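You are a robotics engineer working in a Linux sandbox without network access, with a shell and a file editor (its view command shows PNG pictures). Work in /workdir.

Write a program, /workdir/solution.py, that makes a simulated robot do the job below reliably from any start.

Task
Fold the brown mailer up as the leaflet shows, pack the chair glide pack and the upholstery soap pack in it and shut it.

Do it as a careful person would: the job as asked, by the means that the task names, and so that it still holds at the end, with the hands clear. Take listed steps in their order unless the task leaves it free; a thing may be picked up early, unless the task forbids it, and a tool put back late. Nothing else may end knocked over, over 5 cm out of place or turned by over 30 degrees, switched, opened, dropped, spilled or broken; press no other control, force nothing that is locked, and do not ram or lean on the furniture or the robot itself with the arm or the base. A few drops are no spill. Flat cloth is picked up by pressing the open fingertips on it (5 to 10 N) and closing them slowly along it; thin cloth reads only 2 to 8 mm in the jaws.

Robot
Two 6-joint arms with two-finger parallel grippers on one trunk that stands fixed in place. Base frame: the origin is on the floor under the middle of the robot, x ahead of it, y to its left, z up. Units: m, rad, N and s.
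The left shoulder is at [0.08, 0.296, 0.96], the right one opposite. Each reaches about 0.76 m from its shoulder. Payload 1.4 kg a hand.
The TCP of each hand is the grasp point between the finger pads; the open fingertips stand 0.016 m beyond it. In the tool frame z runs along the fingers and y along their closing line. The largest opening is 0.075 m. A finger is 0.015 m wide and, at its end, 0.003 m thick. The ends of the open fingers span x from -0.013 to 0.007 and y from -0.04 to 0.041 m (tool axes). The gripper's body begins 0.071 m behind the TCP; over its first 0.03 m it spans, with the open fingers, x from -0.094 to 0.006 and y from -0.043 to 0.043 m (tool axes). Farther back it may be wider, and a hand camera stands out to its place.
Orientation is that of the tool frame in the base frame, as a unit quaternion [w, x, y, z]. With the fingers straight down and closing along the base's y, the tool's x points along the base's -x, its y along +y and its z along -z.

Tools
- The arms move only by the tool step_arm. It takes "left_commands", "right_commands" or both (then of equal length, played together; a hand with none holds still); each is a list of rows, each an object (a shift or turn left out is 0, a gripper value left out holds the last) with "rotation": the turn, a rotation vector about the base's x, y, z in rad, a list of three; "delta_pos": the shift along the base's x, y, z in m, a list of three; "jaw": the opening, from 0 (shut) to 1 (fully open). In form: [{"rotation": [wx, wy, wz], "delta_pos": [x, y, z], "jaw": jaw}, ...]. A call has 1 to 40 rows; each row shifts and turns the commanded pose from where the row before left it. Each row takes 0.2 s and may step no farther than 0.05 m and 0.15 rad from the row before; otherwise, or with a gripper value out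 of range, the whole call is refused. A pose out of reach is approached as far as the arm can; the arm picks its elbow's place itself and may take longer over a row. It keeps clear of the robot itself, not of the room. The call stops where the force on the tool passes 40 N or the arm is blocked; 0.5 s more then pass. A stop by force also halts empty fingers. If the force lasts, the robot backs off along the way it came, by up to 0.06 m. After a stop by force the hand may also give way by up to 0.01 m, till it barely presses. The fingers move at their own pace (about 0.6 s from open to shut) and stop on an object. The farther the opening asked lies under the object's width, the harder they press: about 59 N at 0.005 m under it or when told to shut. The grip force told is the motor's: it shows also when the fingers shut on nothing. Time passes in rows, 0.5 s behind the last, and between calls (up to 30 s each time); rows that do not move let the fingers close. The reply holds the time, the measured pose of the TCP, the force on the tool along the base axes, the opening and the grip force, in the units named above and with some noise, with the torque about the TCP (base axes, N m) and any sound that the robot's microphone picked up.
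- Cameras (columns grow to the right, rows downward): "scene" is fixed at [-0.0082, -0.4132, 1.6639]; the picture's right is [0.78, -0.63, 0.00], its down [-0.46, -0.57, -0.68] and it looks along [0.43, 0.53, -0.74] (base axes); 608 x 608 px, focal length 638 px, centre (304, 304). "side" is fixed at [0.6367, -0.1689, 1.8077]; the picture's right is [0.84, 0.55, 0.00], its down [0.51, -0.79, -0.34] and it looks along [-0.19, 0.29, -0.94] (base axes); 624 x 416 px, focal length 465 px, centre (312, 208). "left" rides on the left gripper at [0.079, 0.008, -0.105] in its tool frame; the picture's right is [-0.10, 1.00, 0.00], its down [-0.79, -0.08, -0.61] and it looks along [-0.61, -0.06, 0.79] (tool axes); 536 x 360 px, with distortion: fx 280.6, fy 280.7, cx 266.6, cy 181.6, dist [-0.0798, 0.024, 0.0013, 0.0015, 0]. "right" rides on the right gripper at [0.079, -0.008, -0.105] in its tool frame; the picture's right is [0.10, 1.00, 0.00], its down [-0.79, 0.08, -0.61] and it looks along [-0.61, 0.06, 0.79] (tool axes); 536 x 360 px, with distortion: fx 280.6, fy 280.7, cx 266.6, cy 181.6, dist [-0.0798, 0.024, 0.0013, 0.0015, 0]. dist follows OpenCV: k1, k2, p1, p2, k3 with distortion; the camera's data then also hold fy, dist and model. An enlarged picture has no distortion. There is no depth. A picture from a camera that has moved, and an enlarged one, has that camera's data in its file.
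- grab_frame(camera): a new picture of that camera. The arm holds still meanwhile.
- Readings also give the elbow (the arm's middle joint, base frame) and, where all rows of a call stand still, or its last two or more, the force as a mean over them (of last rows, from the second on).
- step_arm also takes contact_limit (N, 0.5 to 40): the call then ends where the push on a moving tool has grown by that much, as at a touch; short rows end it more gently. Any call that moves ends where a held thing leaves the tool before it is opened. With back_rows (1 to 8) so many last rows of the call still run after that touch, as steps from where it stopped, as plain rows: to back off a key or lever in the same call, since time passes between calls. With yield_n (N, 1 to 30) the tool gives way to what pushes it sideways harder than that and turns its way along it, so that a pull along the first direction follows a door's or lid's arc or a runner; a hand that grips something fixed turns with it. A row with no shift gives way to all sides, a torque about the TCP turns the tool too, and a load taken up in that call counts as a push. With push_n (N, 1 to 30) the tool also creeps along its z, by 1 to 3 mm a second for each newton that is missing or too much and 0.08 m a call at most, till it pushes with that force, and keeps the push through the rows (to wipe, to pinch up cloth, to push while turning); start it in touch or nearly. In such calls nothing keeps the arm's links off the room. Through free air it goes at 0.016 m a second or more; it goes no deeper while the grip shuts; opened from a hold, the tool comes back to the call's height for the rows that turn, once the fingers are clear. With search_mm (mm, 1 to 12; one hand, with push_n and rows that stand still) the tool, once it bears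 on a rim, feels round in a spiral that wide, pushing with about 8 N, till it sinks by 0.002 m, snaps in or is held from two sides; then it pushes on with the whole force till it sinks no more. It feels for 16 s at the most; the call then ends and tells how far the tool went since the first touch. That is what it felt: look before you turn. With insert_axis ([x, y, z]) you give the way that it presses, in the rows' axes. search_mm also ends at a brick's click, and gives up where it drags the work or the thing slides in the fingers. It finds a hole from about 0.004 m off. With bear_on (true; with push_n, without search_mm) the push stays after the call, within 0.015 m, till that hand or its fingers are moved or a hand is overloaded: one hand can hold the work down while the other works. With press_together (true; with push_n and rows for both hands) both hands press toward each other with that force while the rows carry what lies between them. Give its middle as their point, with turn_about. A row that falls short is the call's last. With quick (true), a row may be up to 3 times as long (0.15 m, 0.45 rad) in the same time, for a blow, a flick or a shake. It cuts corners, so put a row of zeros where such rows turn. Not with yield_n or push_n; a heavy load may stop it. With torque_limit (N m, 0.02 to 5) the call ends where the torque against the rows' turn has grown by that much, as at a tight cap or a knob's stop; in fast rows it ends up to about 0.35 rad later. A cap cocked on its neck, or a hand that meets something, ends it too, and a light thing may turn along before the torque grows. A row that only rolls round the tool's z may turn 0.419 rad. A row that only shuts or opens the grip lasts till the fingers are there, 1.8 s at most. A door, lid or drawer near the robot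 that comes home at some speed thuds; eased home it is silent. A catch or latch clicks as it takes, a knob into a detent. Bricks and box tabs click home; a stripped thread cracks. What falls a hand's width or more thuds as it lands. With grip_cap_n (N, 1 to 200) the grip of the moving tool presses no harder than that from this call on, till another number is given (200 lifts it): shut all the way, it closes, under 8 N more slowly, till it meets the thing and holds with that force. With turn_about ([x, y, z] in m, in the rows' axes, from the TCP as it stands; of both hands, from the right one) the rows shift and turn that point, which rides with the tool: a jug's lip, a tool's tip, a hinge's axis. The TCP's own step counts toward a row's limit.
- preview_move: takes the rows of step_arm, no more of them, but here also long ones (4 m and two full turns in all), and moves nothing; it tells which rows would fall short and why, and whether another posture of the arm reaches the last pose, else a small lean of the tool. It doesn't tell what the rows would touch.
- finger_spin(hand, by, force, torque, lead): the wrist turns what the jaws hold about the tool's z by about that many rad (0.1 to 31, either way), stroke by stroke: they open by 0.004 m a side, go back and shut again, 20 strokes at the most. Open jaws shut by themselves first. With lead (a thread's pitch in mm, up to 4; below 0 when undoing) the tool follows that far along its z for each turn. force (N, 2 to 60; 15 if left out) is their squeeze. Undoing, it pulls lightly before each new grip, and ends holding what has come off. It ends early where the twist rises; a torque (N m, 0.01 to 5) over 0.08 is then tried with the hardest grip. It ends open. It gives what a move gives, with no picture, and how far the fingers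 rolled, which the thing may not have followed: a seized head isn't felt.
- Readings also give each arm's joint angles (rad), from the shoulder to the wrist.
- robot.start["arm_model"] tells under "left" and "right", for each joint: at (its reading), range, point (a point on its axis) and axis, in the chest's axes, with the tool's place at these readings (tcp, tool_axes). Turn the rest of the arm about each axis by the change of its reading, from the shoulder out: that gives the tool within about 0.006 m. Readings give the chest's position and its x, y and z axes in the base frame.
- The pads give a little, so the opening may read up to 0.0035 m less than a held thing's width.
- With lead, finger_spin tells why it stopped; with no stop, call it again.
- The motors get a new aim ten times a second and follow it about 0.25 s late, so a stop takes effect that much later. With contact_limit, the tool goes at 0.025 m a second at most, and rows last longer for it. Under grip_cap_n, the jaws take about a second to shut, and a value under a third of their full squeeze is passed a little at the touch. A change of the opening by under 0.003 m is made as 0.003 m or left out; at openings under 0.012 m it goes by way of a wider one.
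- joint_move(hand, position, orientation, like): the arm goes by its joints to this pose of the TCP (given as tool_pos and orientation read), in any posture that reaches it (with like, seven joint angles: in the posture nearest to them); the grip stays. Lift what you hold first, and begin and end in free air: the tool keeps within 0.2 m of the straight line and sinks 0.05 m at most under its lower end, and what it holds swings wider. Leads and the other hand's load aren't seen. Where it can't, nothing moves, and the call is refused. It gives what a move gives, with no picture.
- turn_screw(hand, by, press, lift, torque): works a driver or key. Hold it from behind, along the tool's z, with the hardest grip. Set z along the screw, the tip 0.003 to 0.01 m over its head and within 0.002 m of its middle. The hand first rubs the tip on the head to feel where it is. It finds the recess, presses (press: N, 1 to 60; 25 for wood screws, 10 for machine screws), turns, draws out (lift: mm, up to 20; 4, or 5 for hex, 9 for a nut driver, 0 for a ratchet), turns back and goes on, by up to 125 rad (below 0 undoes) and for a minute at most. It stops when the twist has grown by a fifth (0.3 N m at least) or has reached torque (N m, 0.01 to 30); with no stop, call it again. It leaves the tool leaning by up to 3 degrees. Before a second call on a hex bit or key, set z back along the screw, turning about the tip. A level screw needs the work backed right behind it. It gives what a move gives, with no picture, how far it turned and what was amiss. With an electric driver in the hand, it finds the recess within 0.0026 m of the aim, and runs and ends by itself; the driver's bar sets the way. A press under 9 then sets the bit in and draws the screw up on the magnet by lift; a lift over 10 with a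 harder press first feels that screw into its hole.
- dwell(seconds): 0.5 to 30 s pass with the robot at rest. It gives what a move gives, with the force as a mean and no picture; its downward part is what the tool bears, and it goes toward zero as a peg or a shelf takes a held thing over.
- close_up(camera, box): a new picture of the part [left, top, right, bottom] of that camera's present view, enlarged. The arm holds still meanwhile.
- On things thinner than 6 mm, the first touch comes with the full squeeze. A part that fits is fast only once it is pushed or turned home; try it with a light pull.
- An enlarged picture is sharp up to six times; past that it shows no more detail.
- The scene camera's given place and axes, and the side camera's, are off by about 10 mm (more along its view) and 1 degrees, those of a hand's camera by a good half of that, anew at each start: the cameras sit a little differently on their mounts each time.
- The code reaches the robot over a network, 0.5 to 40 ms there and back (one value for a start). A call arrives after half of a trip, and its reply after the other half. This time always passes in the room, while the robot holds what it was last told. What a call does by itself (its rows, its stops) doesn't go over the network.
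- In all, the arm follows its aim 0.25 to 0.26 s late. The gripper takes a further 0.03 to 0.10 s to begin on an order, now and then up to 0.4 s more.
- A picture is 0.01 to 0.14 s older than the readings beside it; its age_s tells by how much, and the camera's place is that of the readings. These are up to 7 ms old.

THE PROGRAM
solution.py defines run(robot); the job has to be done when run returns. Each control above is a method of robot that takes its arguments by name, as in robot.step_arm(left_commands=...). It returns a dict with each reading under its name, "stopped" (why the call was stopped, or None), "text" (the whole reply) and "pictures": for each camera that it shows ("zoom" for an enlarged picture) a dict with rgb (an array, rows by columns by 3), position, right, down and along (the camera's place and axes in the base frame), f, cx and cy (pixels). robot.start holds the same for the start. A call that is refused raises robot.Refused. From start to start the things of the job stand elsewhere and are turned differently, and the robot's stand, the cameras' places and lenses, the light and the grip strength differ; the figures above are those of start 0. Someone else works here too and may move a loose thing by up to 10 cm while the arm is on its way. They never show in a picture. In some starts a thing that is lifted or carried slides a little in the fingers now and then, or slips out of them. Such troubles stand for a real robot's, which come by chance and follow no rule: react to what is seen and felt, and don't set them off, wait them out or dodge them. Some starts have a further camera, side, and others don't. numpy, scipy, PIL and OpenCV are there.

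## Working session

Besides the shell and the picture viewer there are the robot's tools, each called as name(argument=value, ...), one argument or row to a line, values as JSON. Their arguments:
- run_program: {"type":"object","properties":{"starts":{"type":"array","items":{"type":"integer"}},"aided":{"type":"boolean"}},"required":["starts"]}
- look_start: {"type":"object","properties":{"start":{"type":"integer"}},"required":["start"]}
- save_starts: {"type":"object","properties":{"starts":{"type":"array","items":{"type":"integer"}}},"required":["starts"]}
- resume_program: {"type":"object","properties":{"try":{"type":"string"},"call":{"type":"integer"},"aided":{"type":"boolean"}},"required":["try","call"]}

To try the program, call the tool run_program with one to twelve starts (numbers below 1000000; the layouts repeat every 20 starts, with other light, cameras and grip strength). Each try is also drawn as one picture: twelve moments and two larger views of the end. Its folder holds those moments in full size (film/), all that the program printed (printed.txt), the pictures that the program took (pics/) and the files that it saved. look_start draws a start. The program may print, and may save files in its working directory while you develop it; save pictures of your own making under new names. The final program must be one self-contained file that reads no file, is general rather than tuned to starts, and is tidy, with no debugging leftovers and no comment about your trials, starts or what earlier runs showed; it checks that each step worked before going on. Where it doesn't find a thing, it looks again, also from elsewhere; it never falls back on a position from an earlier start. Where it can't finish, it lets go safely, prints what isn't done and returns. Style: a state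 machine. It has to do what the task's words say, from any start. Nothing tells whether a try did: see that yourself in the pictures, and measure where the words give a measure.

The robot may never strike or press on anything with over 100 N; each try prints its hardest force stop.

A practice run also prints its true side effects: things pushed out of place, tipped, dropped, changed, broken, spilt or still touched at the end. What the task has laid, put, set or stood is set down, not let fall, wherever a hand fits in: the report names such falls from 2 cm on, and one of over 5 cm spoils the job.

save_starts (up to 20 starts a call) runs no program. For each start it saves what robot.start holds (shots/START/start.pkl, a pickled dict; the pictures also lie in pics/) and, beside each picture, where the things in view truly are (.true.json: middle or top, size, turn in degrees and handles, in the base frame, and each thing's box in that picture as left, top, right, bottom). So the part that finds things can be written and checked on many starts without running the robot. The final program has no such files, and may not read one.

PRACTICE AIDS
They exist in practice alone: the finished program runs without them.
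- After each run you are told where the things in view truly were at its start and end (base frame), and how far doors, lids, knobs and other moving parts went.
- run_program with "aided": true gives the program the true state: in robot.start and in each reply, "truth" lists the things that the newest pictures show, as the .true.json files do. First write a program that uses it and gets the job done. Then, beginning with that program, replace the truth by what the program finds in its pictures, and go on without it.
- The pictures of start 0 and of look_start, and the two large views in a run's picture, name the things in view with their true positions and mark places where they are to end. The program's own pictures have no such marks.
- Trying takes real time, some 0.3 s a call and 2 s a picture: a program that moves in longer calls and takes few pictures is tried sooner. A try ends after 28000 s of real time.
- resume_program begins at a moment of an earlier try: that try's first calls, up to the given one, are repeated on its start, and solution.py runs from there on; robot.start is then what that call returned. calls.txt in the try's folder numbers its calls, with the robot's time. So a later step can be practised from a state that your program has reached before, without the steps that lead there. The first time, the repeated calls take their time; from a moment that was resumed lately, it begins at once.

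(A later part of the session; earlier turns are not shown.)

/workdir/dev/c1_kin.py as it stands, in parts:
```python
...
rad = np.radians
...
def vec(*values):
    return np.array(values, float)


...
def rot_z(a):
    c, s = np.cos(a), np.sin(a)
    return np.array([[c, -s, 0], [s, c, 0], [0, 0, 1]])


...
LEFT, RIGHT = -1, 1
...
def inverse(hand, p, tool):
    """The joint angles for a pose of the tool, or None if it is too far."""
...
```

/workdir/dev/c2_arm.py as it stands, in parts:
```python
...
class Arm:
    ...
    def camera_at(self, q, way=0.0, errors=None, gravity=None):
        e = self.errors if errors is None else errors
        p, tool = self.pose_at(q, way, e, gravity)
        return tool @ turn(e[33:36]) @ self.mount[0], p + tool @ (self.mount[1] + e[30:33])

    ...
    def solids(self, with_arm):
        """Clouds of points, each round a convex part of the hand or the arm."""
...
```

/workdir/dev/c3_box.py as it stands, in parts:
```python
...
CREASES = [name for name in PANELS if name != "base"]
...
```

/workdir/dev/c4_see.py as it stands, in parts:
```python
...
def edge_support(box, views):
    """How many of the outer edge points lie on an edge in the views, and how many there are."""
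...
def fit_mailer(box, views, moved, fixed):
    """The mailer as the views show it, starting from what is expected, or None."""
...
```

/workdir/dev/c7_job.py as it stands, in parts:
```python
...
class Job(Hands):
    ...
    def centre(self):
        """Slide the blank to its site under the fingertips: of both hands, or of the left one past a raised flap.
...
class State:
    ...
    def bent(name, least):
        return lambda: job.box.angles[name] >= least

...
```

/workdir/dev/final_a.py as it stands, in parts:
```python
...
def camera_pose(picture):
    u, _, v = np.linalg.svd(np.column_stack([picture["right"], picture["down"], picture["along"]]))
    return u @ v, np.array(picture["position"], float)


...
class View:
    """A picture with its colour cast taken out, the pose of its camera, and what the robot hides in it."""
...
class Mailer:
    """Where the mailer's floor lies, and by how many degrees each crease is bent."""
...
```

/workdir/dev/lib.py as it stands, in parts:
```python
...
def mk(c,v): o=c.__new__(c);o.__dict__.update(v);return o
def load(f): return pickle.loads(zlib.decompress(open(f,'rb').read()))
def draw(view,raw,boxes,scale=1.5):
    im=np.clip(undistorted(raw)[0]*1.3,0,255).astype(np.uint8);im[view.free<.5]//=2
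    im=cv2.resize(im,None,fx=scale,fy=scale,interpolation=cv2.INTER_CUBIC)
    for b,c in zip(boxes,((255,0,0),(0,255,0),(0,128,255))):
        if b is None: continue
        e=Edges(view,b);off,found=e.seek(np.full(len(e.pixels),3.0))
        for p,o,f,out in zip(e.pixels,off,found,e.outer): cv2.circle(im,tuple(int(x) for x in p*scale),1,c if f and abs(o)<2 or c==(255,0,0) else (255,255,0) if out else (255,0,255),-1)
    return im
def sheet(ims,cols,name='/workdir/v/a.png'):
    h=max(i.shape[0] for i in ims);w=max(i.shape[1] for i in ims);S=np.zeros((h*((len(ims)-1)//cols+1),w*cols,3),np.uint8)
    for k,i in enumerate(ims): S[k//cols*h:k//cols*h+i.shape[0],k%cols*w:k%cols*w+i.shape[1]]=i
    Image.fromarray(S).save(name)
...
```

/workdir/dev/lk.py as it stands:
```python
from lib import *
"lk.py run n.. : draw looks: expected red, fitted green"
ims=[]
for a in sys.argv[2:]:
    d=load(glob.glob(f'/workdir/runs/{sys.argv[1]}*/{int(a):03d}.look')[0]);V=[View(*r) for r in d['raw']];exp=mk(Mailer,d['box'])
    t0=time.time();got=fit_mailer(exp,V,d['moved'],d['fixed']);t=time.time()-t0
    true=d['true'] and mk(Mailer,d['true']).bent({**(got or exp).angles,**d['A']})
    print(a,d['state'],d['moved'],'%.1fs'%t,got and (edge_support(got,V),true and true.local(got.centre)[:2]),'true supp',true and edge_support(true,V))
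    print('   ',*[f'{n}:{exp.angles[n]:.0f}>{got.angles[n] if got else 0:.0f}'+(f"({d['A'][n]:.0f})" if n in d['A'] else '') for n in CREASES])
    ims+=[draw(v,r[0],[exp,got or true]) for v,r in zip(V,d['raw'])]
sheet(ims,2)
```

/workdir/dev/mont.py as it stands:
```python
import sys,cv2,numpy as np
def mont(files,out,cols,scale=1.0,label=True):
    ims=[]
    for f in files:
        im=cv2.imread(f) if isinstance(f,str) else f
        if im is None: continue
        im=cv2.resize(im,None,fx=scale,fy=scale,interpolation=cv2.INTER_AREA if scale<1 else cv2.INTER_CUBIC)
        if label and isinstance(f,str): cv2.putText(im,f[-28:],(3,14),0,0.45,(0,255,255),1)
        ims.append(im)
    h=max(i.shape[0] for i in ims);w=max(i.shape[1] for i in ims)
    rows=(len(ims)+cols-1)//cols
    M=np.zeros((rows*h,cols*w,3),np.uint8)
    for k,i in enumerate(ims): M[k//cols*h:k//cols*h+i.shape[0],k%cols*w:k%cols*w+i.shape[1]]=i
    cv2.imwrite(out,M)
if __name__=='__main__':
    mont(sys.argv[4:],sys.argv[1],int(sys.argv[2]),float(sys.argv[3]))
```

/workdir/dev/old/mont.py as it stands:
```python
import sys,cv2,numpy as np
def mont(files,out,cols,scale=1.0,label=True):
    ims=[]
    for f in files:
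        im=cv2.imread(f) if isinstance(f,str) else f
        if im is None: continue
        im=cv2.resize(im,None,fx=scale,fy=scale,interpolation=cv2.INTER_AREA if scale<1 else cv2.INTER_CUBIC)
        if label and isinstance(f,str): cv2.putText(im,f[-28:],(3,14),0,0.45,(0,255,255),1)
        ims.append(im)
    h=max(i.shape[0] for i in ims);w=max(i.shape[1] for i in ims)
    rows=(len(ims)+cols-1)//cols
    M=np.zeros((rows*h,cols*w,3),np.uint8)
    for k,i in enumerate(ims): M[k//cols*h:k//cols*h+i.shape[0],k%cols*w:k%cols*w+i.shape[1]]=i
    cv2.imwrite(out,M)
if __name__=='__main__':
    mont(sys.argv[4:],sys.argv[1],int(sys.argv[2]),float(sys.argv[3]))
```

View /workdir/v/a.png

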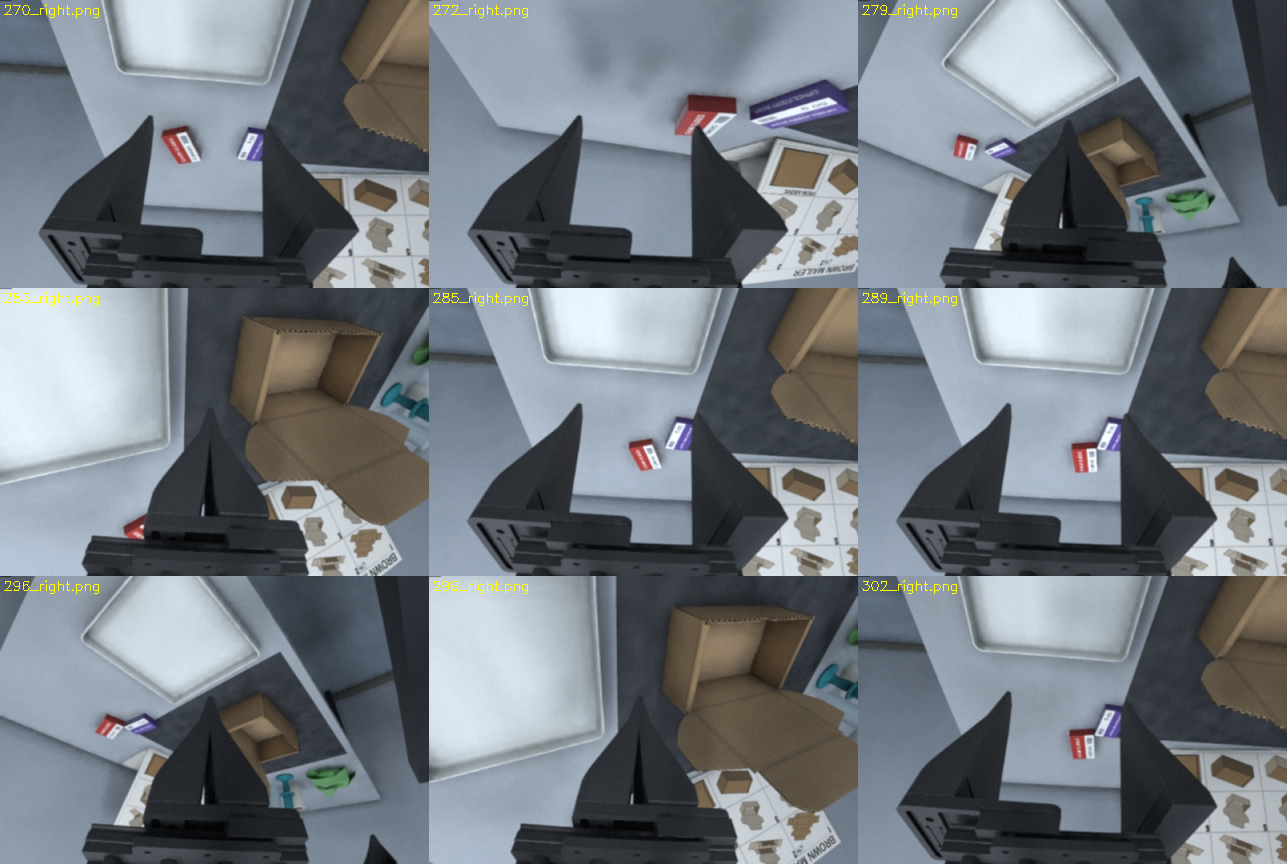

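run_program(
  starts=[102,109,111],
  aided=true,
)

```text
start 102: the program ran to its end; ended at 1303 s after 415 calls; force stops 0; side effects: none; picture: runs/122_start102/film.png
truly, at the start (base frame, m): brown mailer middle [0.246, 0.178, 0.741], turned -94.0 degrees; chair glide pack middle [0.518, -0.243, 0.749], turned -131.0 degrees; brown mailer inside top [0.25, 0.178, 0.743], turned -94.0 degrees; upholstery soap pack middle [0.508, -0.078, 0.749], turned 26.0 degrees; brown mailer back wall middle [0.334, 0.171, 0.741], turned to -0.0 degrees (shut 90.0, open 0.0); brown mailer right back ear middle [0.324, 0.057, 0.741], turned to 0.0 degrees (shut 90.0, open 0.0); brown mailer right outer wall middle [0.237, 0.053, 0.741], turned to -0.0 degrees (shut 90.0, open 0.0); brown mailer lid middle [0.42, 0.165, 0.741], turned to -0.0 degrees (shut 90.0, open 0.0); brown mailer right lid wing middle [0.413, 0.06, 0.741], turned to 0.0 degrees (shut 90.0, open 0.0); brown mailer left back ear middle [0.341, 0.286, 0.741], turned to 0.0 degrees (shut 90.0, open 0.0); brown mailer right wall top middle [0.234, 0.018, 0.741], turned to 0.0 degrees (shut 90.0, open 0.0); brown mailer front wall middle [0.159, 0.185, 0.741], turned to 0.0 degrees (shut 90.0, open 0.0); brown mailer left outer wall middle [0.256, 0.303, 0.741], turned to -0.0 degrees (shut 90.0, open 0.0); brown mailer right front ear middle [0.151, 0.07, 0.741], turned to -0.0 degrees (shut 90.0, open 0.0); brown mailer left lid wing middle [0.429, 0.27, 0.741], turned to 0.0 degrees (shut 90.0, open 0.0); brown mailer right inner wall middle [0.232, -0.016, 0.741], turned to 0.0 degrees (shut 90.0, open 0.0)
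truly, at the end (base frame, m): brown mailer middle [0.43, 0.123, 0.741], turned -89.0 degrees; chair glide pack middle [0.432, 0.159, 0.752], turned -179.0 degrees; brown mailer inside top [0.434, 0.123, 0.743], turned -89.0 degrees; upholstery soap pack middle [0.43, 0.095, 0.752], turned 1.0 degrees; brown mailer right wall top middle [0.431, 0.033, 0.805], turned to 87.1 degrees (shut 90.0, open 0.0); brown mailer left wall top middle [0.429, 0.214, 0.805], turned to 86.6 degrees (shut 90.0, open 0.0); brown mailer right outer wall middle [0.431, 0.03, 0.773], turned to 89.6 degrees (shut 90.0, open 0.0); brown mailer left outer wall middle [0.429, 0.217, 0.773], turned to 89.6 degrees (shut 90.0, open 0.0); brown mailer right front ear middle [0.4, 0.033, 0.772], turned to 90.0 degrees (shut 90.0, open 0.0); brown mailer right lid wing middle [0.432, 0.041, 0.779], turned to 89.0 degrees (shut 90.0, open 0.0); brown mailer left front ear middle [0.397, 0.213, 0.772], turned to 89.5 degrees (shut 90.0, open 0.0); brown mailer right inner wall middle [0.431, 0.037, 0.774], turned to 92.3 degrees (shut 90.0, open 0.0); brown mailer left lid wing middle [0.43, 0.206, 0.779], turned to 89.1 degrees (shut 90.0, open 0.0); brown mailer left inner wall middle [0.429, 0.21, 0.774], turned to 92.7 degrees (shut 90.0, open 0.0); brown mailer right back ear middle [0.462, 0.034, 0.771], turned to 90.0 degrees (shut 90.0, open 0.0); brown mailer left back ear middle [0.46, 0.214, 0.771], turned to 89.5 degrees (shut 90.0, open 0.0)
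truly, parts that move: brown mailer back wall turns from 90 (shut) to 0 (open) degrees: -0 at the start, -0.5 to 139.8 on the way, 91.1 at the end; brown mailer right back ear turns from 90 (shut) to 0 (open) degrees: 0 at the start, -7.6 to 158.3 on the way, 90 at the end; brown mailer right outer wall turns from 90 (shut) to 0 (open) degrees: -0 at the start, -0 to 90.5 on the way, 89.6 at the end; brown mailer lid turns from 90 (shut) to 0 (open) degrees: -0 at the start, -12.3 to 91.3 on the way, 91.3 at the end; brown mailer right lid wing turns from 90 (shut) to 0 (open) degrees: 0 at the start, -0.3 to 149 on the way, 89 at the end; brown mailer left back ear turns from 90 (shut) to 0 (open) degrees: 0 at the start, -7.6 to 159.8 on the way, 89.5 at the end; brown mailer right wall top turns from 90 (shut) to 0 (open) degrees: 0 at the start, 0 to 157 on the way, 87.1 at the end; brown mailer front wall turns from 90 (shut) to 0 (open) degrees: 0 at the start, 0 to 91.2 on the way, 89.3 at the end
)y-1.1 B=82 | err(1,-1)y0.7 B:82 lt:93 li:6
[13] lock the left wall call 189 t626
  stop stopped in row 6 (left hand): the held thing left the tool; the commanded pose is now the measured one
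  heard click, click
  look41 295/341 moved(5,2)y-0.5  | err(2,-1)y0.2 
[14] fold the right back ear call 206 t668
  look42 601/680 moved(-0,-1)y-0.3  | err(1,-0)y-0.1 
  pinch 2.1 (-0,1,1)
  look43 313/377 moved(3,1)y-0.4  | err(-0,-2)y-0.1 
  look44 323/373 moved(-2,-0)y0.1 rbe=101 rw=1 | err(-1,-2)y1.0 rw:-0
[15] fold the right front ear call 226 t734
  look45 307/354 moved(-0,-1)y-0.2 rfe=99 | err(-0,-1)y0.8 rfe:96
[16] fold the right flap call 234 t767
  look46 292/333 moved(-0,-0)y-0.0 rt=71 ri=29 | err(-1,-2)y-0.3 ri:2
[18] lock the right wall call 242 t801
  look47 236/277 moved(-4,3)y1.6 B=90 ro=83 rt=82 ri=107 | err(-1,1)y0.3 B:89 rt:70
[18] lock the right wall call 259 t852
  heard click, click
  look48 244/279 moved(-1,0)y0.5  | err(-1,0)y0.9 
[19] pack the chair glide pack call 273 t889
  look51 534/615 moved(3,1)y-0.9 lw=1 | err(1,0)y0.4 
  pack [ 0.514 -0.243] 46 fit0.56 32 err(5,-2,0) y-3
  pack [ 0.51  -0.242] 51 fit0.94 32 err(3,2,0) y2
  inside True fit0.70 (-38,8,12) y88  true(-37,2,12) y90
  look57 508/604 moved(-0,1)y0.1  | err(-0,0)y0.5 
[20] pack the upholstery soap pack call 298 t946
  pack [ 0.506 -0.078] -153 fit0.81 32 err(-6,0,0) y1
  pack [ 0.503 -0.081] -155 fit0.90 32 err(-2,1,0) y-2
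  inside True fit0.87 (27,2,12) y91  true(26,-1,12) y91
  look63 482/601 moved(-2,-1)y0.3  | err(-0,0)y-0.2 
[21] fold the left wing call 316 t985
  pinch 8.8 (-1,-0,-2)
  look64 274/351 moved(-0,-0)y0.3  | err(2,-1)y0.6 tilt1 
  look65 253/315 moved(6,0)y0.2 lw=45 | err(2,-2)y-0.2 tilt1 lw:41
[21] fold the left wing call 329 t1030
  look66 283/382 moved(1,1)y-0.5 L=-2 lw=92 | err(2,-1)y0.3 tilt1 lw:86
[22] fold the tuck flap call 337 t1065
  look67 516/623 moved(0,2)y0.9  | err(0,0)y0.1 lw:86
  pinch 8.8 (0,-1,1)
  look68 237/328 moved(-1,-3)y0.9 T=8 | err(-4,-3)y1.2 tilt2 
  pinch 2.1 (1,1,-2)
  look69 261/321 moved(-4,1)y-0.1 T=56 | err(-3,-1)y0.1 tilt1 
[23] fold the right wing call 356 t1133
  look70 275/337 moved(-1,-1)y0.4 rw=91 | err(-3,-2)y0.5 tilt1 rw:89
[24] shut the lid call 364 t1170
  look71 480/614 moved(0,1)y-0.9  | err(0,-1)y-0.4 
  look72 539/624 moved(-1,1)y0.3 L=87 | err(0,-0)y-0.1 
[25] press the lid home call 408 t1270
  look73 594/657 moved(0,-0)y0.1 L=93 | err(-1,-1)y0.0 
RESULT []
end L:91 T:88 rw:89 lw:89
calls 415 t1302 real 1596

start 109: the program ran to its end; ended at 1194 s after 387 calls; force stops 0; side effects: none; picture: runs/122_start109/film.png
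truly, at the start (base frame, m): brown mailer middle [0.471, 0.198, 0.742], turned -90.0 degrees; chair glide pack middle [0.703, -0.254, 0.749], turned -159.0 degrees; brown mailer inside top [0.475, 0.198, 0.743], turned -90.0 degrees; upholstery soap pack middle [0.686, -0.116, 0.749], turned -6.0 degrees; green cloth middle [0.403, 0.527, 0.763], its own corners [[0.314, 0.554, 0.742], [0.399, 0.488, 0.741], [0.333, 0.481, 0.747], [0.495, 0.652, 0.745]], 22% lying open; sticky roll middle [0.55, 0.555, 0.79], turned -90.0 degrees; teal lint roller middle [0.55, 0.455, 0.832], turned -90.0 degrees; brown mailer left inner wall middle [0.472, 0.392, 0.741], turned to 0.0 degrees (shut 90.0, open 0.0); brown mailer left front ear middle [0.385, 0.313, 0.742], turned to -0.0 degrees (shut 90.0, open 0.0); brown mailer left wall top middle [0.471, 0.357, 0.742], turned to 0.0 degrees (shut 90.0, open 0.0); brown mailer left outer wall middle [0.471, 0.323, 0.742], turned to -0.0 degrees (shut 90.0, open 0.0); clear cover middle [0.635, 0.525, 0.8], turned -90.0 degrees; white tray middle [0.435, -0.235, 0.752], turned -90.0 degrees; brown mailer left back ear middle [0.558, 0.312, 0.742], turned to 0.0 degrees (shut 90.0, open 0.0); click-on cap middle [0.64, 0.435, 0.746], turned -90.0 degrees; brown mailer front wall middle [0.383, 0.198, 0.742], turned to 0.0 degrees (shut 90.0, open 0.0)
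truly, at the end (base frame, m): brown mailer middle [0.439, 0.073, 0.741], turned -89.0 degrees; chair glide pack middle [0.436, 0.111, 0.752], turned -178.0 degrees; brown mailer inside top [0.443, 0.073, 0.743], turned -89.0 degrees; upholstery soap pack middle [0.437, 0.039, 0.752], turned -3.0 degrees; brown mailer left wall top middle [0.438, 0.163, 0.805], turned to 87.5 degrees (shut 90.0, open 0.0); brown mailer right wall top middle [0.441, -0.017, 0.805], turned to 88.6 degrees (shut 90.0, open 0.0); brown mailer left outer wall middle [0.438, 0.166, 0.773], turned to 89.6 degrees (shut 90.0, open 0.0); brown mailer left front ear middle [0.406, 0.162, 0.772], turned to 89.5 degrees (shut 90.0, open 0.0); brown mailer left lid wing middle [0.439, 0.155, 0.779], turned to 89.1 degrees (shut 90.0, open 0.0); brown mailer right outer wall middle [0.441, -0.021, 0.773], turned to 89.6 degrees (shut 90.0, open 0.0); brown mailer left inner wall middle [0.438, 0.159, 0.774], turned to 91.8 degrees (shut 90.0, open 0.0); brown mailer right front ear middle [0.409, -0.018, 0.772], turned to 90.0 degrees (shut 90.0, open 0.0); brown mailer right lid wing middle [0.442, -0.01, 0.779], turned to 88.0 degrees (shut 90.0, open 0.0); brown mailer right inner wall middle [0.441, -0.014, 0.774], turned to 91.7 degrees (shut 90.0, open 0.0); brown mailer left back ear middle [0.469, 0.163, 0.771], turned to 89.5 degrees (shut 90.0, open 0.0); brown mailer right back ear middle [0.472, -0.017, 0.771], turned to 90.0 degrees (shut 90.0, open 0.0)
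truly, parts that move: brown mailer left inner wall turns from 90 (shut) to 0 (open) degrees: 0 at the start, -1.3 to 109.9 on the way, 91.8 at the end; brown mailer left front ear turns from 90 (shut) to 0 (open) degrees: -0 at the start, -0 to 163.5 on the way, 89.5 at the end; brown mailer left wall top turns from 90 (shut) to 0 (open) degrees: 0 at the start, -0.7 to 157.4 on the way, 87.5 at the end; brown mailer left outer wall turns from 90 (shut) to 0 (open) degrees: -0 at the start, -0.1 to 90 on the way, 89.6 at the end; brown mailer left back ear turns from 90 (shut) to 0 (open) degrees: 0 at the start, -7.6 to 154 on the way, 89.5 at the end; brown mailer front wall turns from 90 (shut) to 0 (open) degrees: 0 at the start, 0 to 90.7 on the way, 89.3 at the end; brown mailer right inner wall turns from 90 (shut) to 0 (open) degrees: 0 at the start, 0 to 110.1 on the way, 91.7 at the end; brown mailer back wall turns from 90 (shut) to 0 (open) degrees: 0 at the start, -0.7 to 139.8 on the way, 91.1 at the end
82 rfe:1 ri:1 lt:94 li:2
[13] lock the left wall call 178 t584
  heard click, click
  look40 236/294 moved(4,2)y-0.6 L=-2 | err(1,-1)y-0.6 ri:1
[14] fold the right back ear call 193 t625
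  look41 582/659 moved(-1,1)y0.0 rt=66 ri=-20 | err(-0,-0)y0.4 rt:47 ri:1
  pinch 2.0 (-3,0,-0)
  look42 297/351 moved(5,1)y-1.0 rt=58 ri=-14 | err(-2,-1)y0.4 tilt1 rt:47 ri:1
  look43 299/361 moved(-2,-1)y0.0 rbe=103 rw=0 rt=54 ri=-10 | err(-2,-2)y0.5 rw:0 ri:1
[15] fold the right front ear call 213 t691
  look44 301/364 moved(-1,-1)y-0.1 rfe=101 | err(-3,-1)y0.4 rfe:98 ri:1
[16] fold the right flap call 221 t725
  look45 304/342 moved(-1,0)y0.0 rt=79 ri=23 | err(-2,-1)y0.4 ri:2
[18] lock the right wall call 229 t758
  heard click, click
  look46 236/280 moved(-6,2)y1.1  | err(-2,-1)y0.5 
[19] pack the chair glide pack call 245 t801
  look49 469/583 moved(0,1)y0.5  | err(-2,-0)y-0.1 
  pack [ 0.7   -0.269] -169 fit0.67 36 err(-3,23,0) y-10
  pack [ 0.695 -0.245] 24 fit0.95 39 err(3,1,0) y2
  pack [ 0.695 -0.245] 24 fit0.95 39 err(3,1,0) y2
  pack [ 0.697 -0.243] 23 fit0.94 39 err(5,2,0) y1
  inside True fit0.73 (-41,0,12) y88  true(-39,-2,12) y91
  look56 487/584 moved(-0,1)y-0.1  | err(-1,0)y-0.2 
[20] pack the upholstery soap pack call 272 t861
  pack [ 0.669 -0.086] -1 fit0.85 None err(-6,23,0) y5
  pack [ 0.676 -0.079] -16 fit0.67 39 err(-8,29,0) y-11
  pack [ 0.678 -0.11 ] 173 fit0.89 42 err(-4,1,0) y-2
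  pack [ 0.678 -0.11 ] 173 fit0.89 42 err(-4,1,0) y-2
  pack [ 0.68  -0.111] 173 fit0.94 42 err(-6,1,0) y-1
  inside True fit0.46 (24,3,12) y90  true(22,2,12) y90
  look64 494/544 moved(-12,2)y4.8  | err(-2,0)y0.5 
[21] fold the left wing call 296 t915
  pinch 8.8 (-0,-3,3)
  look65 276/372 moved(6,0)y-1.6 rw=3 | err(4,-4)y-1.1 tilt2 
  look66 278/372 moved(3,-0)y-0.8 rw=-1 lw=89 | err(2,-4)y-0.9 tilt1 lw:87
[22] fold the tuck flap call 309 t966
  look67 528/615 moved(-2,3)y0.6  | err(-1,0)y-0.3 
  pinch 8.8 (-1,-1,-1)
  look68 240/316 moved(-1,-2)y-0.0  | err(-4,-2)y0.4 tilt2 lw:84
  pinch 2.0 (3,-1,0)
  look69 272/311 moved(-6,1)y0.7 T=54 | err(-2,-2)y0.1 tilt1 
[23] fold the right wing call 328 t1031
  look70 299/333 moved(-2,1)y0.7 rw=87 | err(-2,-2)y-0.2 tilt1 rw:86
[24] shut the lid call 336 t1065
  look71 529/631 moved(1,1)y-0.1  | err(-1,-1)y-0.3 
  look72 509/613 moved(1,-1)y-0.0 L=86 | err(-0,-1)y-0.4 
[25] press the lid home call 380 t1161
  look73 536/612 moved(-0,0)y0.2 L=86 | err(-0,-1)y-0.2 
RESULT []
end L:91 T:88 rw:88 lw:89
calls 387 t1194 real 1396

start 111: the program ran to its end; ended at 1199 s after 387 calls; force stops 0; side effects: none; picture: runs/122_start111/film.png
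truly, at the start (base frame, m): brown mailer middle [0.389, 0.153, 0.741], turned -112.0 degrees; chair glide pack middle [0.614, -0.171, 0.749], turned -14.0 degrees; brown mailer inside top [0.392, 0.152, 0.743], turned -112.0 degrees; upholstery soap pack middle [0.597, -0.261, 0.749], turned -176.0 degrees; brown mailer front wall middle [0.307, 0.186, 0.741], turned to 0.0 degrees (shut 90.0, open 0.0); brown mailer right front ear middle [0.265, 0.079, 0.741], turned to -0.0 degrees (shut 90.0, open 0.0); brown mailer right outer wall middle [0.342, 0.037, 0.741], turned to -0.0 degrees (shut 90.0, open 0.0); brown mailer right wall top middle [0.329, 0.005, 0.741], turned to 0.0 degrees (shut 90.0, open 0.0); brown mailer left front ear middle [0.351, 0.292, 0.741], turned to -0.0 degrees (shut 90.0, open 0.0); brown mailer back wall middle [0.47, 0.121, 0.741], turned to -0.0 degrees (shut 90.0, open 0.0); brown mailer right inner wall middle [0.317, -0.027, 0.741], turned to 0.0 degrees (shut 90.0, open 0.0); brown mailer right back ear middle [0.426, 0.015, 0.741], turned to 0.0 degrees (shut 90.0, open 0.0); brown mailer left outer wall middle [0.435, 0.27, 0.741], turned to -0.0 degrees (shut 90.0, open 0.0); brown mailer left wall top middle [0.448, 0.302, 0.741], turned to 0.0 degrees (shut 90.0, open 0.0); brown mailer left back ear middle [0.512, 0.228, 0.741], turned to 0.0 degrees (shut 90.0, open 0.0); brown mailer left inner wall middle [0.46, 0.334, 0.741], turned to 0.0 degrees (shut 90.0, open 0.0)
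truly, at the end (base frame, m): brown mailer middle [0.434, 0.121, 0.742], turned -90.0 degrees; chair glide pack middle [0.433, 0.164, 0.752], turned 0.0 degrees; brown mailer inside top [0.438, 0.121, 0.743], turned -90.0 degrees; upholstery soap pack middle [0.428, 0.094, 0.752], turned 180.0 degrees; brown mailer right wall top middle [0.434, 0.031, 0.804], turned to 94.9 degrees (shut 90.0, open 0.0); brown mailer left wall top middle [0.435, 0.211, 0.805], turned to 85.9 degrees (shut 90.0, open 0.0); brown mailer right outer wall middle [0.434, 0.028, 0.773], turned to 89.6 degrees (shut 90.0, open 0.0); brown mailer left outer wall middle [0.435, 0.215, 0.773], turned to 89.6 degrees (shut 90.0, open 0.0); brown mailer right front ear middle [0.402, 0.031, 0.772], turned to 89.5 degrees (shut 90.0, open 0.0); brown mailer left front ear middle [0.403, 0.212, 0.772], turned to 89.5 degrees (shut 90.0, open 0.0); brown mailer right inner wall middle [0.434, 0.035, 0.773], turned to 85.0 degrees (shut 90.0, open 0.0); brown mailer right lid wing middle [0.435, 0.041, 0.779], turned to 93.3 degrees (shut 90.0, open 0.0); brown mailer left lid wing middle [0.436, 0.204, 0.779], turned to 89.1 degrees (shut 90.0, open 0.0); brown mailer left inner wall middle [0.435, 0.208, 0.774], turned to 93.5 degrees (shut 90.0, open 0.0); brown mailer right back ear middle [0.465, 0.031, 0.771], turned to 89.5 degrees (shut 90.0, open 0.0); brown mailer left back ear middle [0.466, 0.211, 0.771], turned to 89.5 degrees (shut 90.0, open 0.0)
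truly, parts that move: brown mailer front wall turns from 90 (shut) to 0 (open) degrees: 0 at the start, 0 to 90.7 on the way, 89.4 at the end; brown mailer right front ear turns from 90 (shut) to 0 (open) degrees: -0 at the start, -0 to 162.7 on the way, 89.5 at the end; brown mailer right outer wall turns from 90 (shut) to 0 (open) degrees: -0 at the start, -0 to 90.5 on the way, 89.6 at the end; brown mailer right wall top turns from 90 (shut) to 0 (open) degrees: 0 at the start, -0.3 to 157.1 on the way, 94.9 at the end; brown mailer left front ear turns from 90 (shut) to 0 (open) degrees: -0 at the start, -0 to 170 on the way, 89.5 at the end; brown mailer back wall turns from 90 (shut) to 0 (open) degrees: -0 at the start, -0.7 to 139.7 on the way, 91 at the end; brown mailer right inner wall turns from 90 (shut) to 0 (open) degrees: 0 at the start, -0.2 to 110 on the way, 85 at the end; brown mailer right back ear turns from 90 (shut) to 0 (open) degrees: 0 at the start, -7.4 to 166.3 on the way, 89.5 at the end
:1 rt:48 ri:1 lt:94 li:2
[12] stand the back wall up for the left wall call 178 t585
  look40 296/342 moved(2,1)y-0.9 B=81 lt=75 | err(2,-2)y0.1 B:82 rfe:1 rt:48 ri:1 lt:94 li:2
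[13] lock the left wall call 185 t606
  stop stopped in row 6 (left hand): the held thing left the tool; the commanded pose is now the measured one
  heard click, click
  look41 236/311 moved(7,3)y-0.8 L=-3 | err(2,-0)y0.2 rfe:1 rt:48 ri:1
[14] fold the right back ear call 202 t651
  look42 524/628 moved(-1,1)y-0.2 rfe=-2 | err(1,0)y0.0 rt:48 ri:1
  pinch 2.2 (1,2,1)
  look43 317/378 moved(4,3)y-0.8  | err(0,-1)y0.1 rt:48 ri:1
  look44 336/374 moved(-1,0)y0.2 rbe=103 rw=1 | err(0,-1)y0.2 rw:-0
[15] fold the right front ear call 222 t717
  look45 307/351 moved(-1,-0)y0.1 rfe=102 ri=-2 | err(-0,-1)y0.3 rfe:98
[16] fold the right flap call 230 t751
  look46 317/359 moved(-0,0)y0.1 rt=81 ri=22 | err(0,-1)y0.4 ri:2
[18] lock the right wall call 238 t784
  heard click, click
  look47 220/276 moved(-6,2)y0.9  | err(-1,-1)y0.3 
[19] pack the chair glide pack call 253 t825
  look50 439/555 moved(1,-1)y0.2  | err(-0,-1)y0.1 
  pack [ 0.613 -0.174] 165 fit0.69 32 err(-1,4,0) y-1
  pack [ 0.613 -0.173] 166 fit0.95 32 err(-2,3,0) y-0
  inside True fit0.92 (-40,-2,12) y91  true(-42,-0,12) y91
  look56 470/562 moved(-0,1)y0.1  | err(0,-0)y0.2 
[20] pack the upholstery soap pack call 278 t881
  pack [ 0.599 -0.266] -6 fit0.91 32 err(4,-6,0) y-10
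  pack [ 0.599 -0.261] 6 fit0.90 32 err(3,-2,0) y2
  inside True fit0.97 (27,-8,12) y89  true(26,-5,12) y90
  look62 462/566 moved(-0,0)y0.1  | err(-0,-0)y0.3 
[21] fold the left wing call 296 t919
  pinch 8.8 (-1,-0,0)
  look63 244/309 moved(2,-1)y-0.9  | err(5,-3)y-0.0 tilt1 
  look64 281/325 moved(-0,2)y-0.3 lw=95 | err(2,-2)y-0.3 tilt1 lw:90
[22] fold the tuck flap call 309 t964
  look65 493/586 moved(-2,2)y0.1  | err(-0,-0)y-0.2 
  pinch 8.8 (2,1,1)
  look66 218/287 moved(-2,3)y1.4 rw=-18 | err(-3,-2)y0.2 tilt1 rw:-0 lw:84
  pinch 2.1 (0,-1,0)
  look67 235/288 moved(-4,1)y1.0 T=58 rw=0 | err(-1,-1)y0.2 tilt1 lw:84
[23] fold the right wing call 328 t1033
  look68 267/323 moved(1,-0)y-0.2 rw=97 | err(-0,-2)y-0.1 tilt1 rw:93 lw:84
[24] shut the lid call 336 t1069
  look69 489/618 moved(0,-0)y-0.0 lw=87 | err(-0,-1)y-0.1 
  look70 524/622 moved(1,3)y-2.0 L=86 | err(-0,-0)y-0.1 rt:95 ri:85
[25] press the lid home call 380 t1167
  look71 528/616 moved(0,-0)y-0.1 L=86 | err(0,-1)y-0.2 rt:95 ri:85
RESULT []
end L:91 T:88 rw:93 lw:89
calls 387 t1199 real 1412
```

```bash
cd /workdir/runs; for s in 102 111; do sed -n 1,32p 122_start$s/printed.txt | cut -c1-130; done; echo; for d in 113_* 116_* 122_*; do echo -n "${d#*start}:$(grep -c '^\[3\]' $d/printed.txt)/$(grep -c '^\[6\]' $d/printed.txt) "; done; cd 121_start102/pics; ls *.png | tr '\n' ' ' | sed 's/_left.png/l/g;s/_right.png/r/g'; python3 /workdir/dev/mont.py /workdir/v/a.png 2 1 366_left.png 367_right.png 373_left.png 374_right.png 381_left.png 382_right.png
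```

```text
[0] find the mailer call 0 t0
  gauge (-5,-4,4) -0.7 mat [0.378 0.19  0.744]
[1] lay it ready call 17 t48
  look8 493/529 moved(-6,2)y-1.7  | err(-2,-1)y0.1 
[2] calibrate call 24 t66
  gauge (-6,-2,2) -0.3 mat [0.378 0.194 0.742]
  look27 509/525 moved(1,-1)y-0.2  | err(1,-1)y-0.2 
[3] crease the right flap call 63 t170
  look28 372/397 moved(0,1)y0.0 rt=1 | err(1,0)y-0.2 rt:0
[3] crease the right flap call 72 t198
  look29 358/388 moved(0,0)y0.1 rt=18 | err(1,1)y-0.1 rt:21
[4] raise the right flap call 79 t222
  look30 484/501 moved(-0,-0)y0.3 rt=47 | err(-0,0)y0.2 rt:48
[5] make room on the left call 88 t245
  look31 478/501 moved(-10,1)y-0.6  | err(-0,-1)y-0.3 
[6] crease the left flap call 95 t264
  look32 LOST  | err(-0,-1)y-0.3 lt:24
crease the left flap: the mailer was not seen where it should be
  look33 476/491 moved(2,0)y0.1 F=0 B=0 L=-0 T=-1 rfe=-0 rbe=-0 rw=-1 ro=2 rt=45 lfe=0 lbe=0 lw=-1 lo=1 lt=21 | err(0,-1)y-0.2 rfe
[7] raise the left flap call 114 t340
  look34 466/486 moved(-0,1)y0.0 lt=61 li=-8 | err(0,0)y-0.2 lt:57 li:1
[8] fold the front and back walls call 125 t369
  pinch 2.1 (2,-0,1)
  look35 595/645 moved(-2,0)y0.1 F=29 B=79 | err(0,0)y0.4 lt:57 li:1
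[9] fold the left back ear call 148 t471
  look36 571/625 moved(-1,1)y0.3 B=60 lbe=98 lw=1 | err(0,-0)y-0.3 lbe:96 lw:0 lt:57 li:1
[10] fold the left front ear call 160 t519
  pinch 2.5 (-14,14,17)
  look37 402/431 moved(-6,7)y0.3 B=65 lt=55 li=-3 | err(1,-1)y0.6 ri:1
  look38 402/425 moved(1,1)y0.1 lfe=102 | err(1,-1)y0.7 ri:1 lfe:100
[11] fold the left flap call 174 t571
  look39 367/391 moved(1,-1)y0.1 lt=64 li=38 | err(2,-2)y0.8 lt:93 li:6
[0] find the mailer call 0 t0
  gauge (-1,2,0) 0.3 mat [0.482 0.198 0.74 ]
[1] lay it ready call 18 t52
  look8 485/555 moved(-2,0)y-3.5  | err(-0,-2)y0.1 
[2] calibrate call 25 t70
  gauge (-2,1,-2) 0.2 mat [0.482 0.198 0.738]
  look27 522/559 moved(-0,-2)y0.1  | err(-0,-2)y0.1 
[3] crease the right flap call 64 t180
  look28 302/373 moved(1,1)y-0.1 rt=2 ri=-5 | err(1,-1)y0.0 rt:-0
[3] crease the right flap call 73 t208
  look29 292/364 moved(-0,-0)y-0.0 rt=29 | err(1,-1)y-0.0 rt:25 ri:1
[4] raise the right flap call 80 t232
  look30 511/541 moved(-1,-1)y0.2 rt=49 ri=-2 | err(-1,-2)y0.2 rt:50
[5] make room on the left call 89 t256
  look31 493/544 moved(-13,1)y-3.4  | err(0,-2)y-0.5 
[6] crease the left flap call 96 t274
  look32 271/327 moved(-1,1)y0.2 lt=0 | err(-1,-2)y-0.3 ri:1 lt:-0
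[6] crease the left flap call 105 t303
  look33 264/316 moved(-1,0)y0.1 lt=23 | err(-1,-1)y-0.2 rt:48 ri:1 lt:22
[7] raise the left flap call 112 t326
  look34 493/541 moved(2,-0)y-0.1 rt=48 ri=-3 lt=49 li=2 | err(1,-1)y-0.3 lt:50
[8] fold the front and back walls call 121 t350
  pinch 2.1 (1,-1,1)
  look35 505/556 moved(-3,0)y-0.0 F=29 B=79 | err(-0,-1)y-0.2 
[9] fold the left back ear call 144 t451
  look36 483/553 moved(-1,1)y0.3 B=61 lbe=98 lw=1 | err(-1,-2)y0.1 lbe:95 lw:0
[10] fold the left front ear call 156 t500
  pinch 2.2 (-13,15,17)
  look37 356/406 moved(-6,4)y0.6 B=65 rfe=-3 | err(3,-4)y-0.6 
  look38 339/405 moved(-1,2)y0.5 lfe=106 | err(0,-2)y-0.1 rfe:1 rt:48 lfe:102
[11] fold the left flap call 170 t552
  look39 333/367 moved(2,-1)y0.0 lt=71 li=29 | err(3,-2)y-0.0 rfe:1 rt:48 ri:1 lt:94 li:2

62:1/1 64:1/1 66:2/2 67:1/2 71:1/1 72:1/1 73:1/2 75:1/1 76:1/1 77:1/1 79:1/1 80:0/0 100:1/1 81:1/1 83:1/3 85:1/1 86:2/1 87:1/1 88:1/1 89:1/1 90:1/1 94:1/1 95:1/1 98:1/2 102:2/1 109:1/2 111:2/2 000l 000r 000_scene.png 000_side.png 003l 006l 009l 011l 015r 018r 020r 029l 030r 034l 036l 039l 041l 044l 046l 049l 051l 055r 058r 060r 063r 065r 068r 070r 073r 077l 078r 086l 087r 096l 097r 104l 105r 113l 114r 121l 122r 125l 126r 135l 136r 143l 144r 146l 147r 156l 157r 164l 165r 167l 168r 179l 180r 203l 204r 215l 216r 222l 223r 230l 231r 238l 239r 244l 245r 259l 260r 264l 265r 272l 273r 280l 281r 287l 288r 295l 296r 310l 311r 317l 318r 320r 322r 332r 335l 336r 338r 340r 350r 353l 354r 358l 359r 366l 367r 373l 374r 381l 382r 
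```

View /workdir/v/a.png

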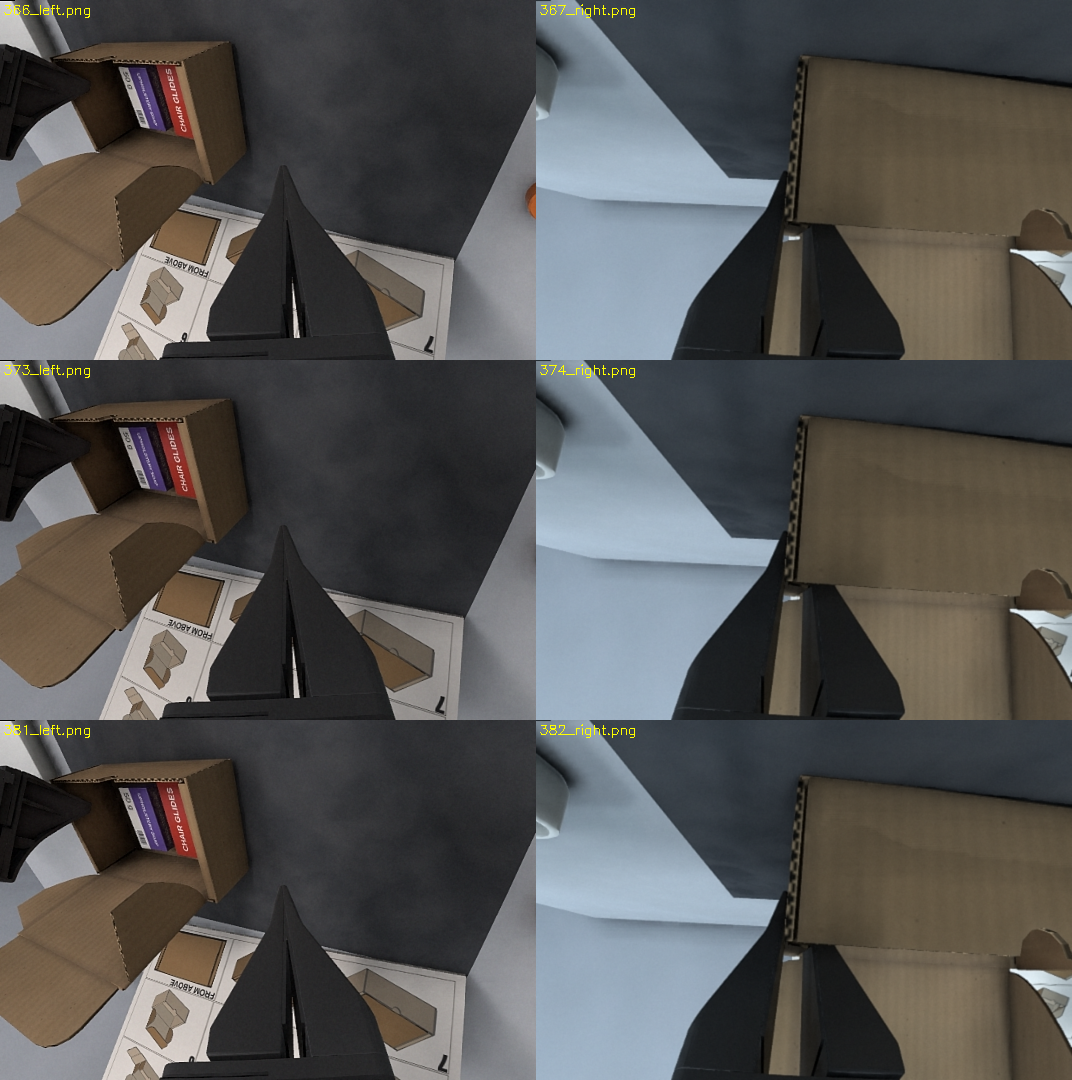

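```bash
cd /workdir/dev; cat > rp.py <<'E'
from lib import *
def state(run,name):
    for f in sorted(glob.glob(f'/workdir/runs/{run}/*.state'),key=lambda f:int(f.split('/')[-1][:-6])):
        d=pickle.load(open(f,'rb'))
        if d['state']==name: return d
def views(run,d,nl,nr,widths={},forces={}):
    arms={k:mk(Arm,v) for k,v in d['arms'].items()};P={}
    for s,n in((LEFT,nl),(RIGHT,nr)):
        a=arms[s];f=f'/workdir/runs/{run}/pics/{n:03d}_{a.hand}';p=json.load(open(f+'.json'));p['rgb']=np.array(Image.open(f+'.png'))[...,:3];A,t=camera_pose(p)
        T=A@a.mount[0].T;a.measured=inverse(a.hand,t-T@a.mount[1],T);a.way=np.zeros(6);a.width=widths.get(s,0);P[s]=p
    return [(P[s],arms[s].camera_at(arms[s].measured),[part for a in arms.values() for part in a.solids(a is not arms[s])],1+forces.get(s,0)/4) for s in(LEFT,RIGHT)]
E
cat > t6.py <<'E'
from rp import *
d=state('122_start102','fold the left wing');ims=[]
box=mk(Mailer,d['box']);box=Mailer(vec(.428,.109,box.centre[2]),rot_z(rad(-91.3)),box.angles)
fixed=[n for n in CREASES if n not in('lid','tuck','left wing','right wing')]
for nl in(358,366,373,381):
    raw=views('121_start102',d,nl,nl+1,{RIGHT:.009},{RIGHT:10});V=[View(*r) for r in raw];exp=box.bent({'left wing':88*(nl>360)})
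    got=fit_mailer(exp,V,['left wing']*(nl>360),fixed);print(nl,got and (edge_support(got,V),got.centre,{n:round(got.angles[n]) for n in CREASES if n not in fixed}))
    box=got or box
    if nl in(366,381): ims+=[draw(v,r[0],[exp,got]) for v,r in zip(V,raw)]
sheet(ims,2,'/workdir/v/b.png')
E
python3 t6.py; python3 lk.py 122_start102 32
```

```text
358 ((np.int64(230), np.int64(320)), array([0.426, 0.114, 0.742]), {'lid': 2, 'tuck': 1, 'right wing': -1, 'left wing': 2})
366 ((np.int64(263), np.int64(361)), array([0.427, 0.107, 0.742]), {'lid': 0, 'tuck': 2, 'right wing': -1, 'left wing': 6})
373 ((np.int64(268), np.int64(366)), array([0.427, 0.105, 0.742]), {'lid': -1, 'tuck': 2, 'right wing': 0, 'left wing': 4})
381 ((np.int64(267), np.int64(361)), array([0.427, 0.104, 0.742]), {'lid': -1, 'tuck': 2, 'right wing': 0, 'left wing': 6})
32 crease the left flap ('left top',) 13.8s None true supp (np.int64(171), np.int64(353))
    front:0>0(0) back:0>0(0) lid:-0>0(-0) tuck:-1>0 right front ear:-0>0(0) right back ear:0>0(0) right wing:-0>0 right outer:2>0(0) right top:47>0(46) right inner:-3>0(1) left front ear:0>0 left back ear:0>0(0) left wing:-0>0 left outer:0>0(0) left top:20>0(24) left inner:-1>0(-1)
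```

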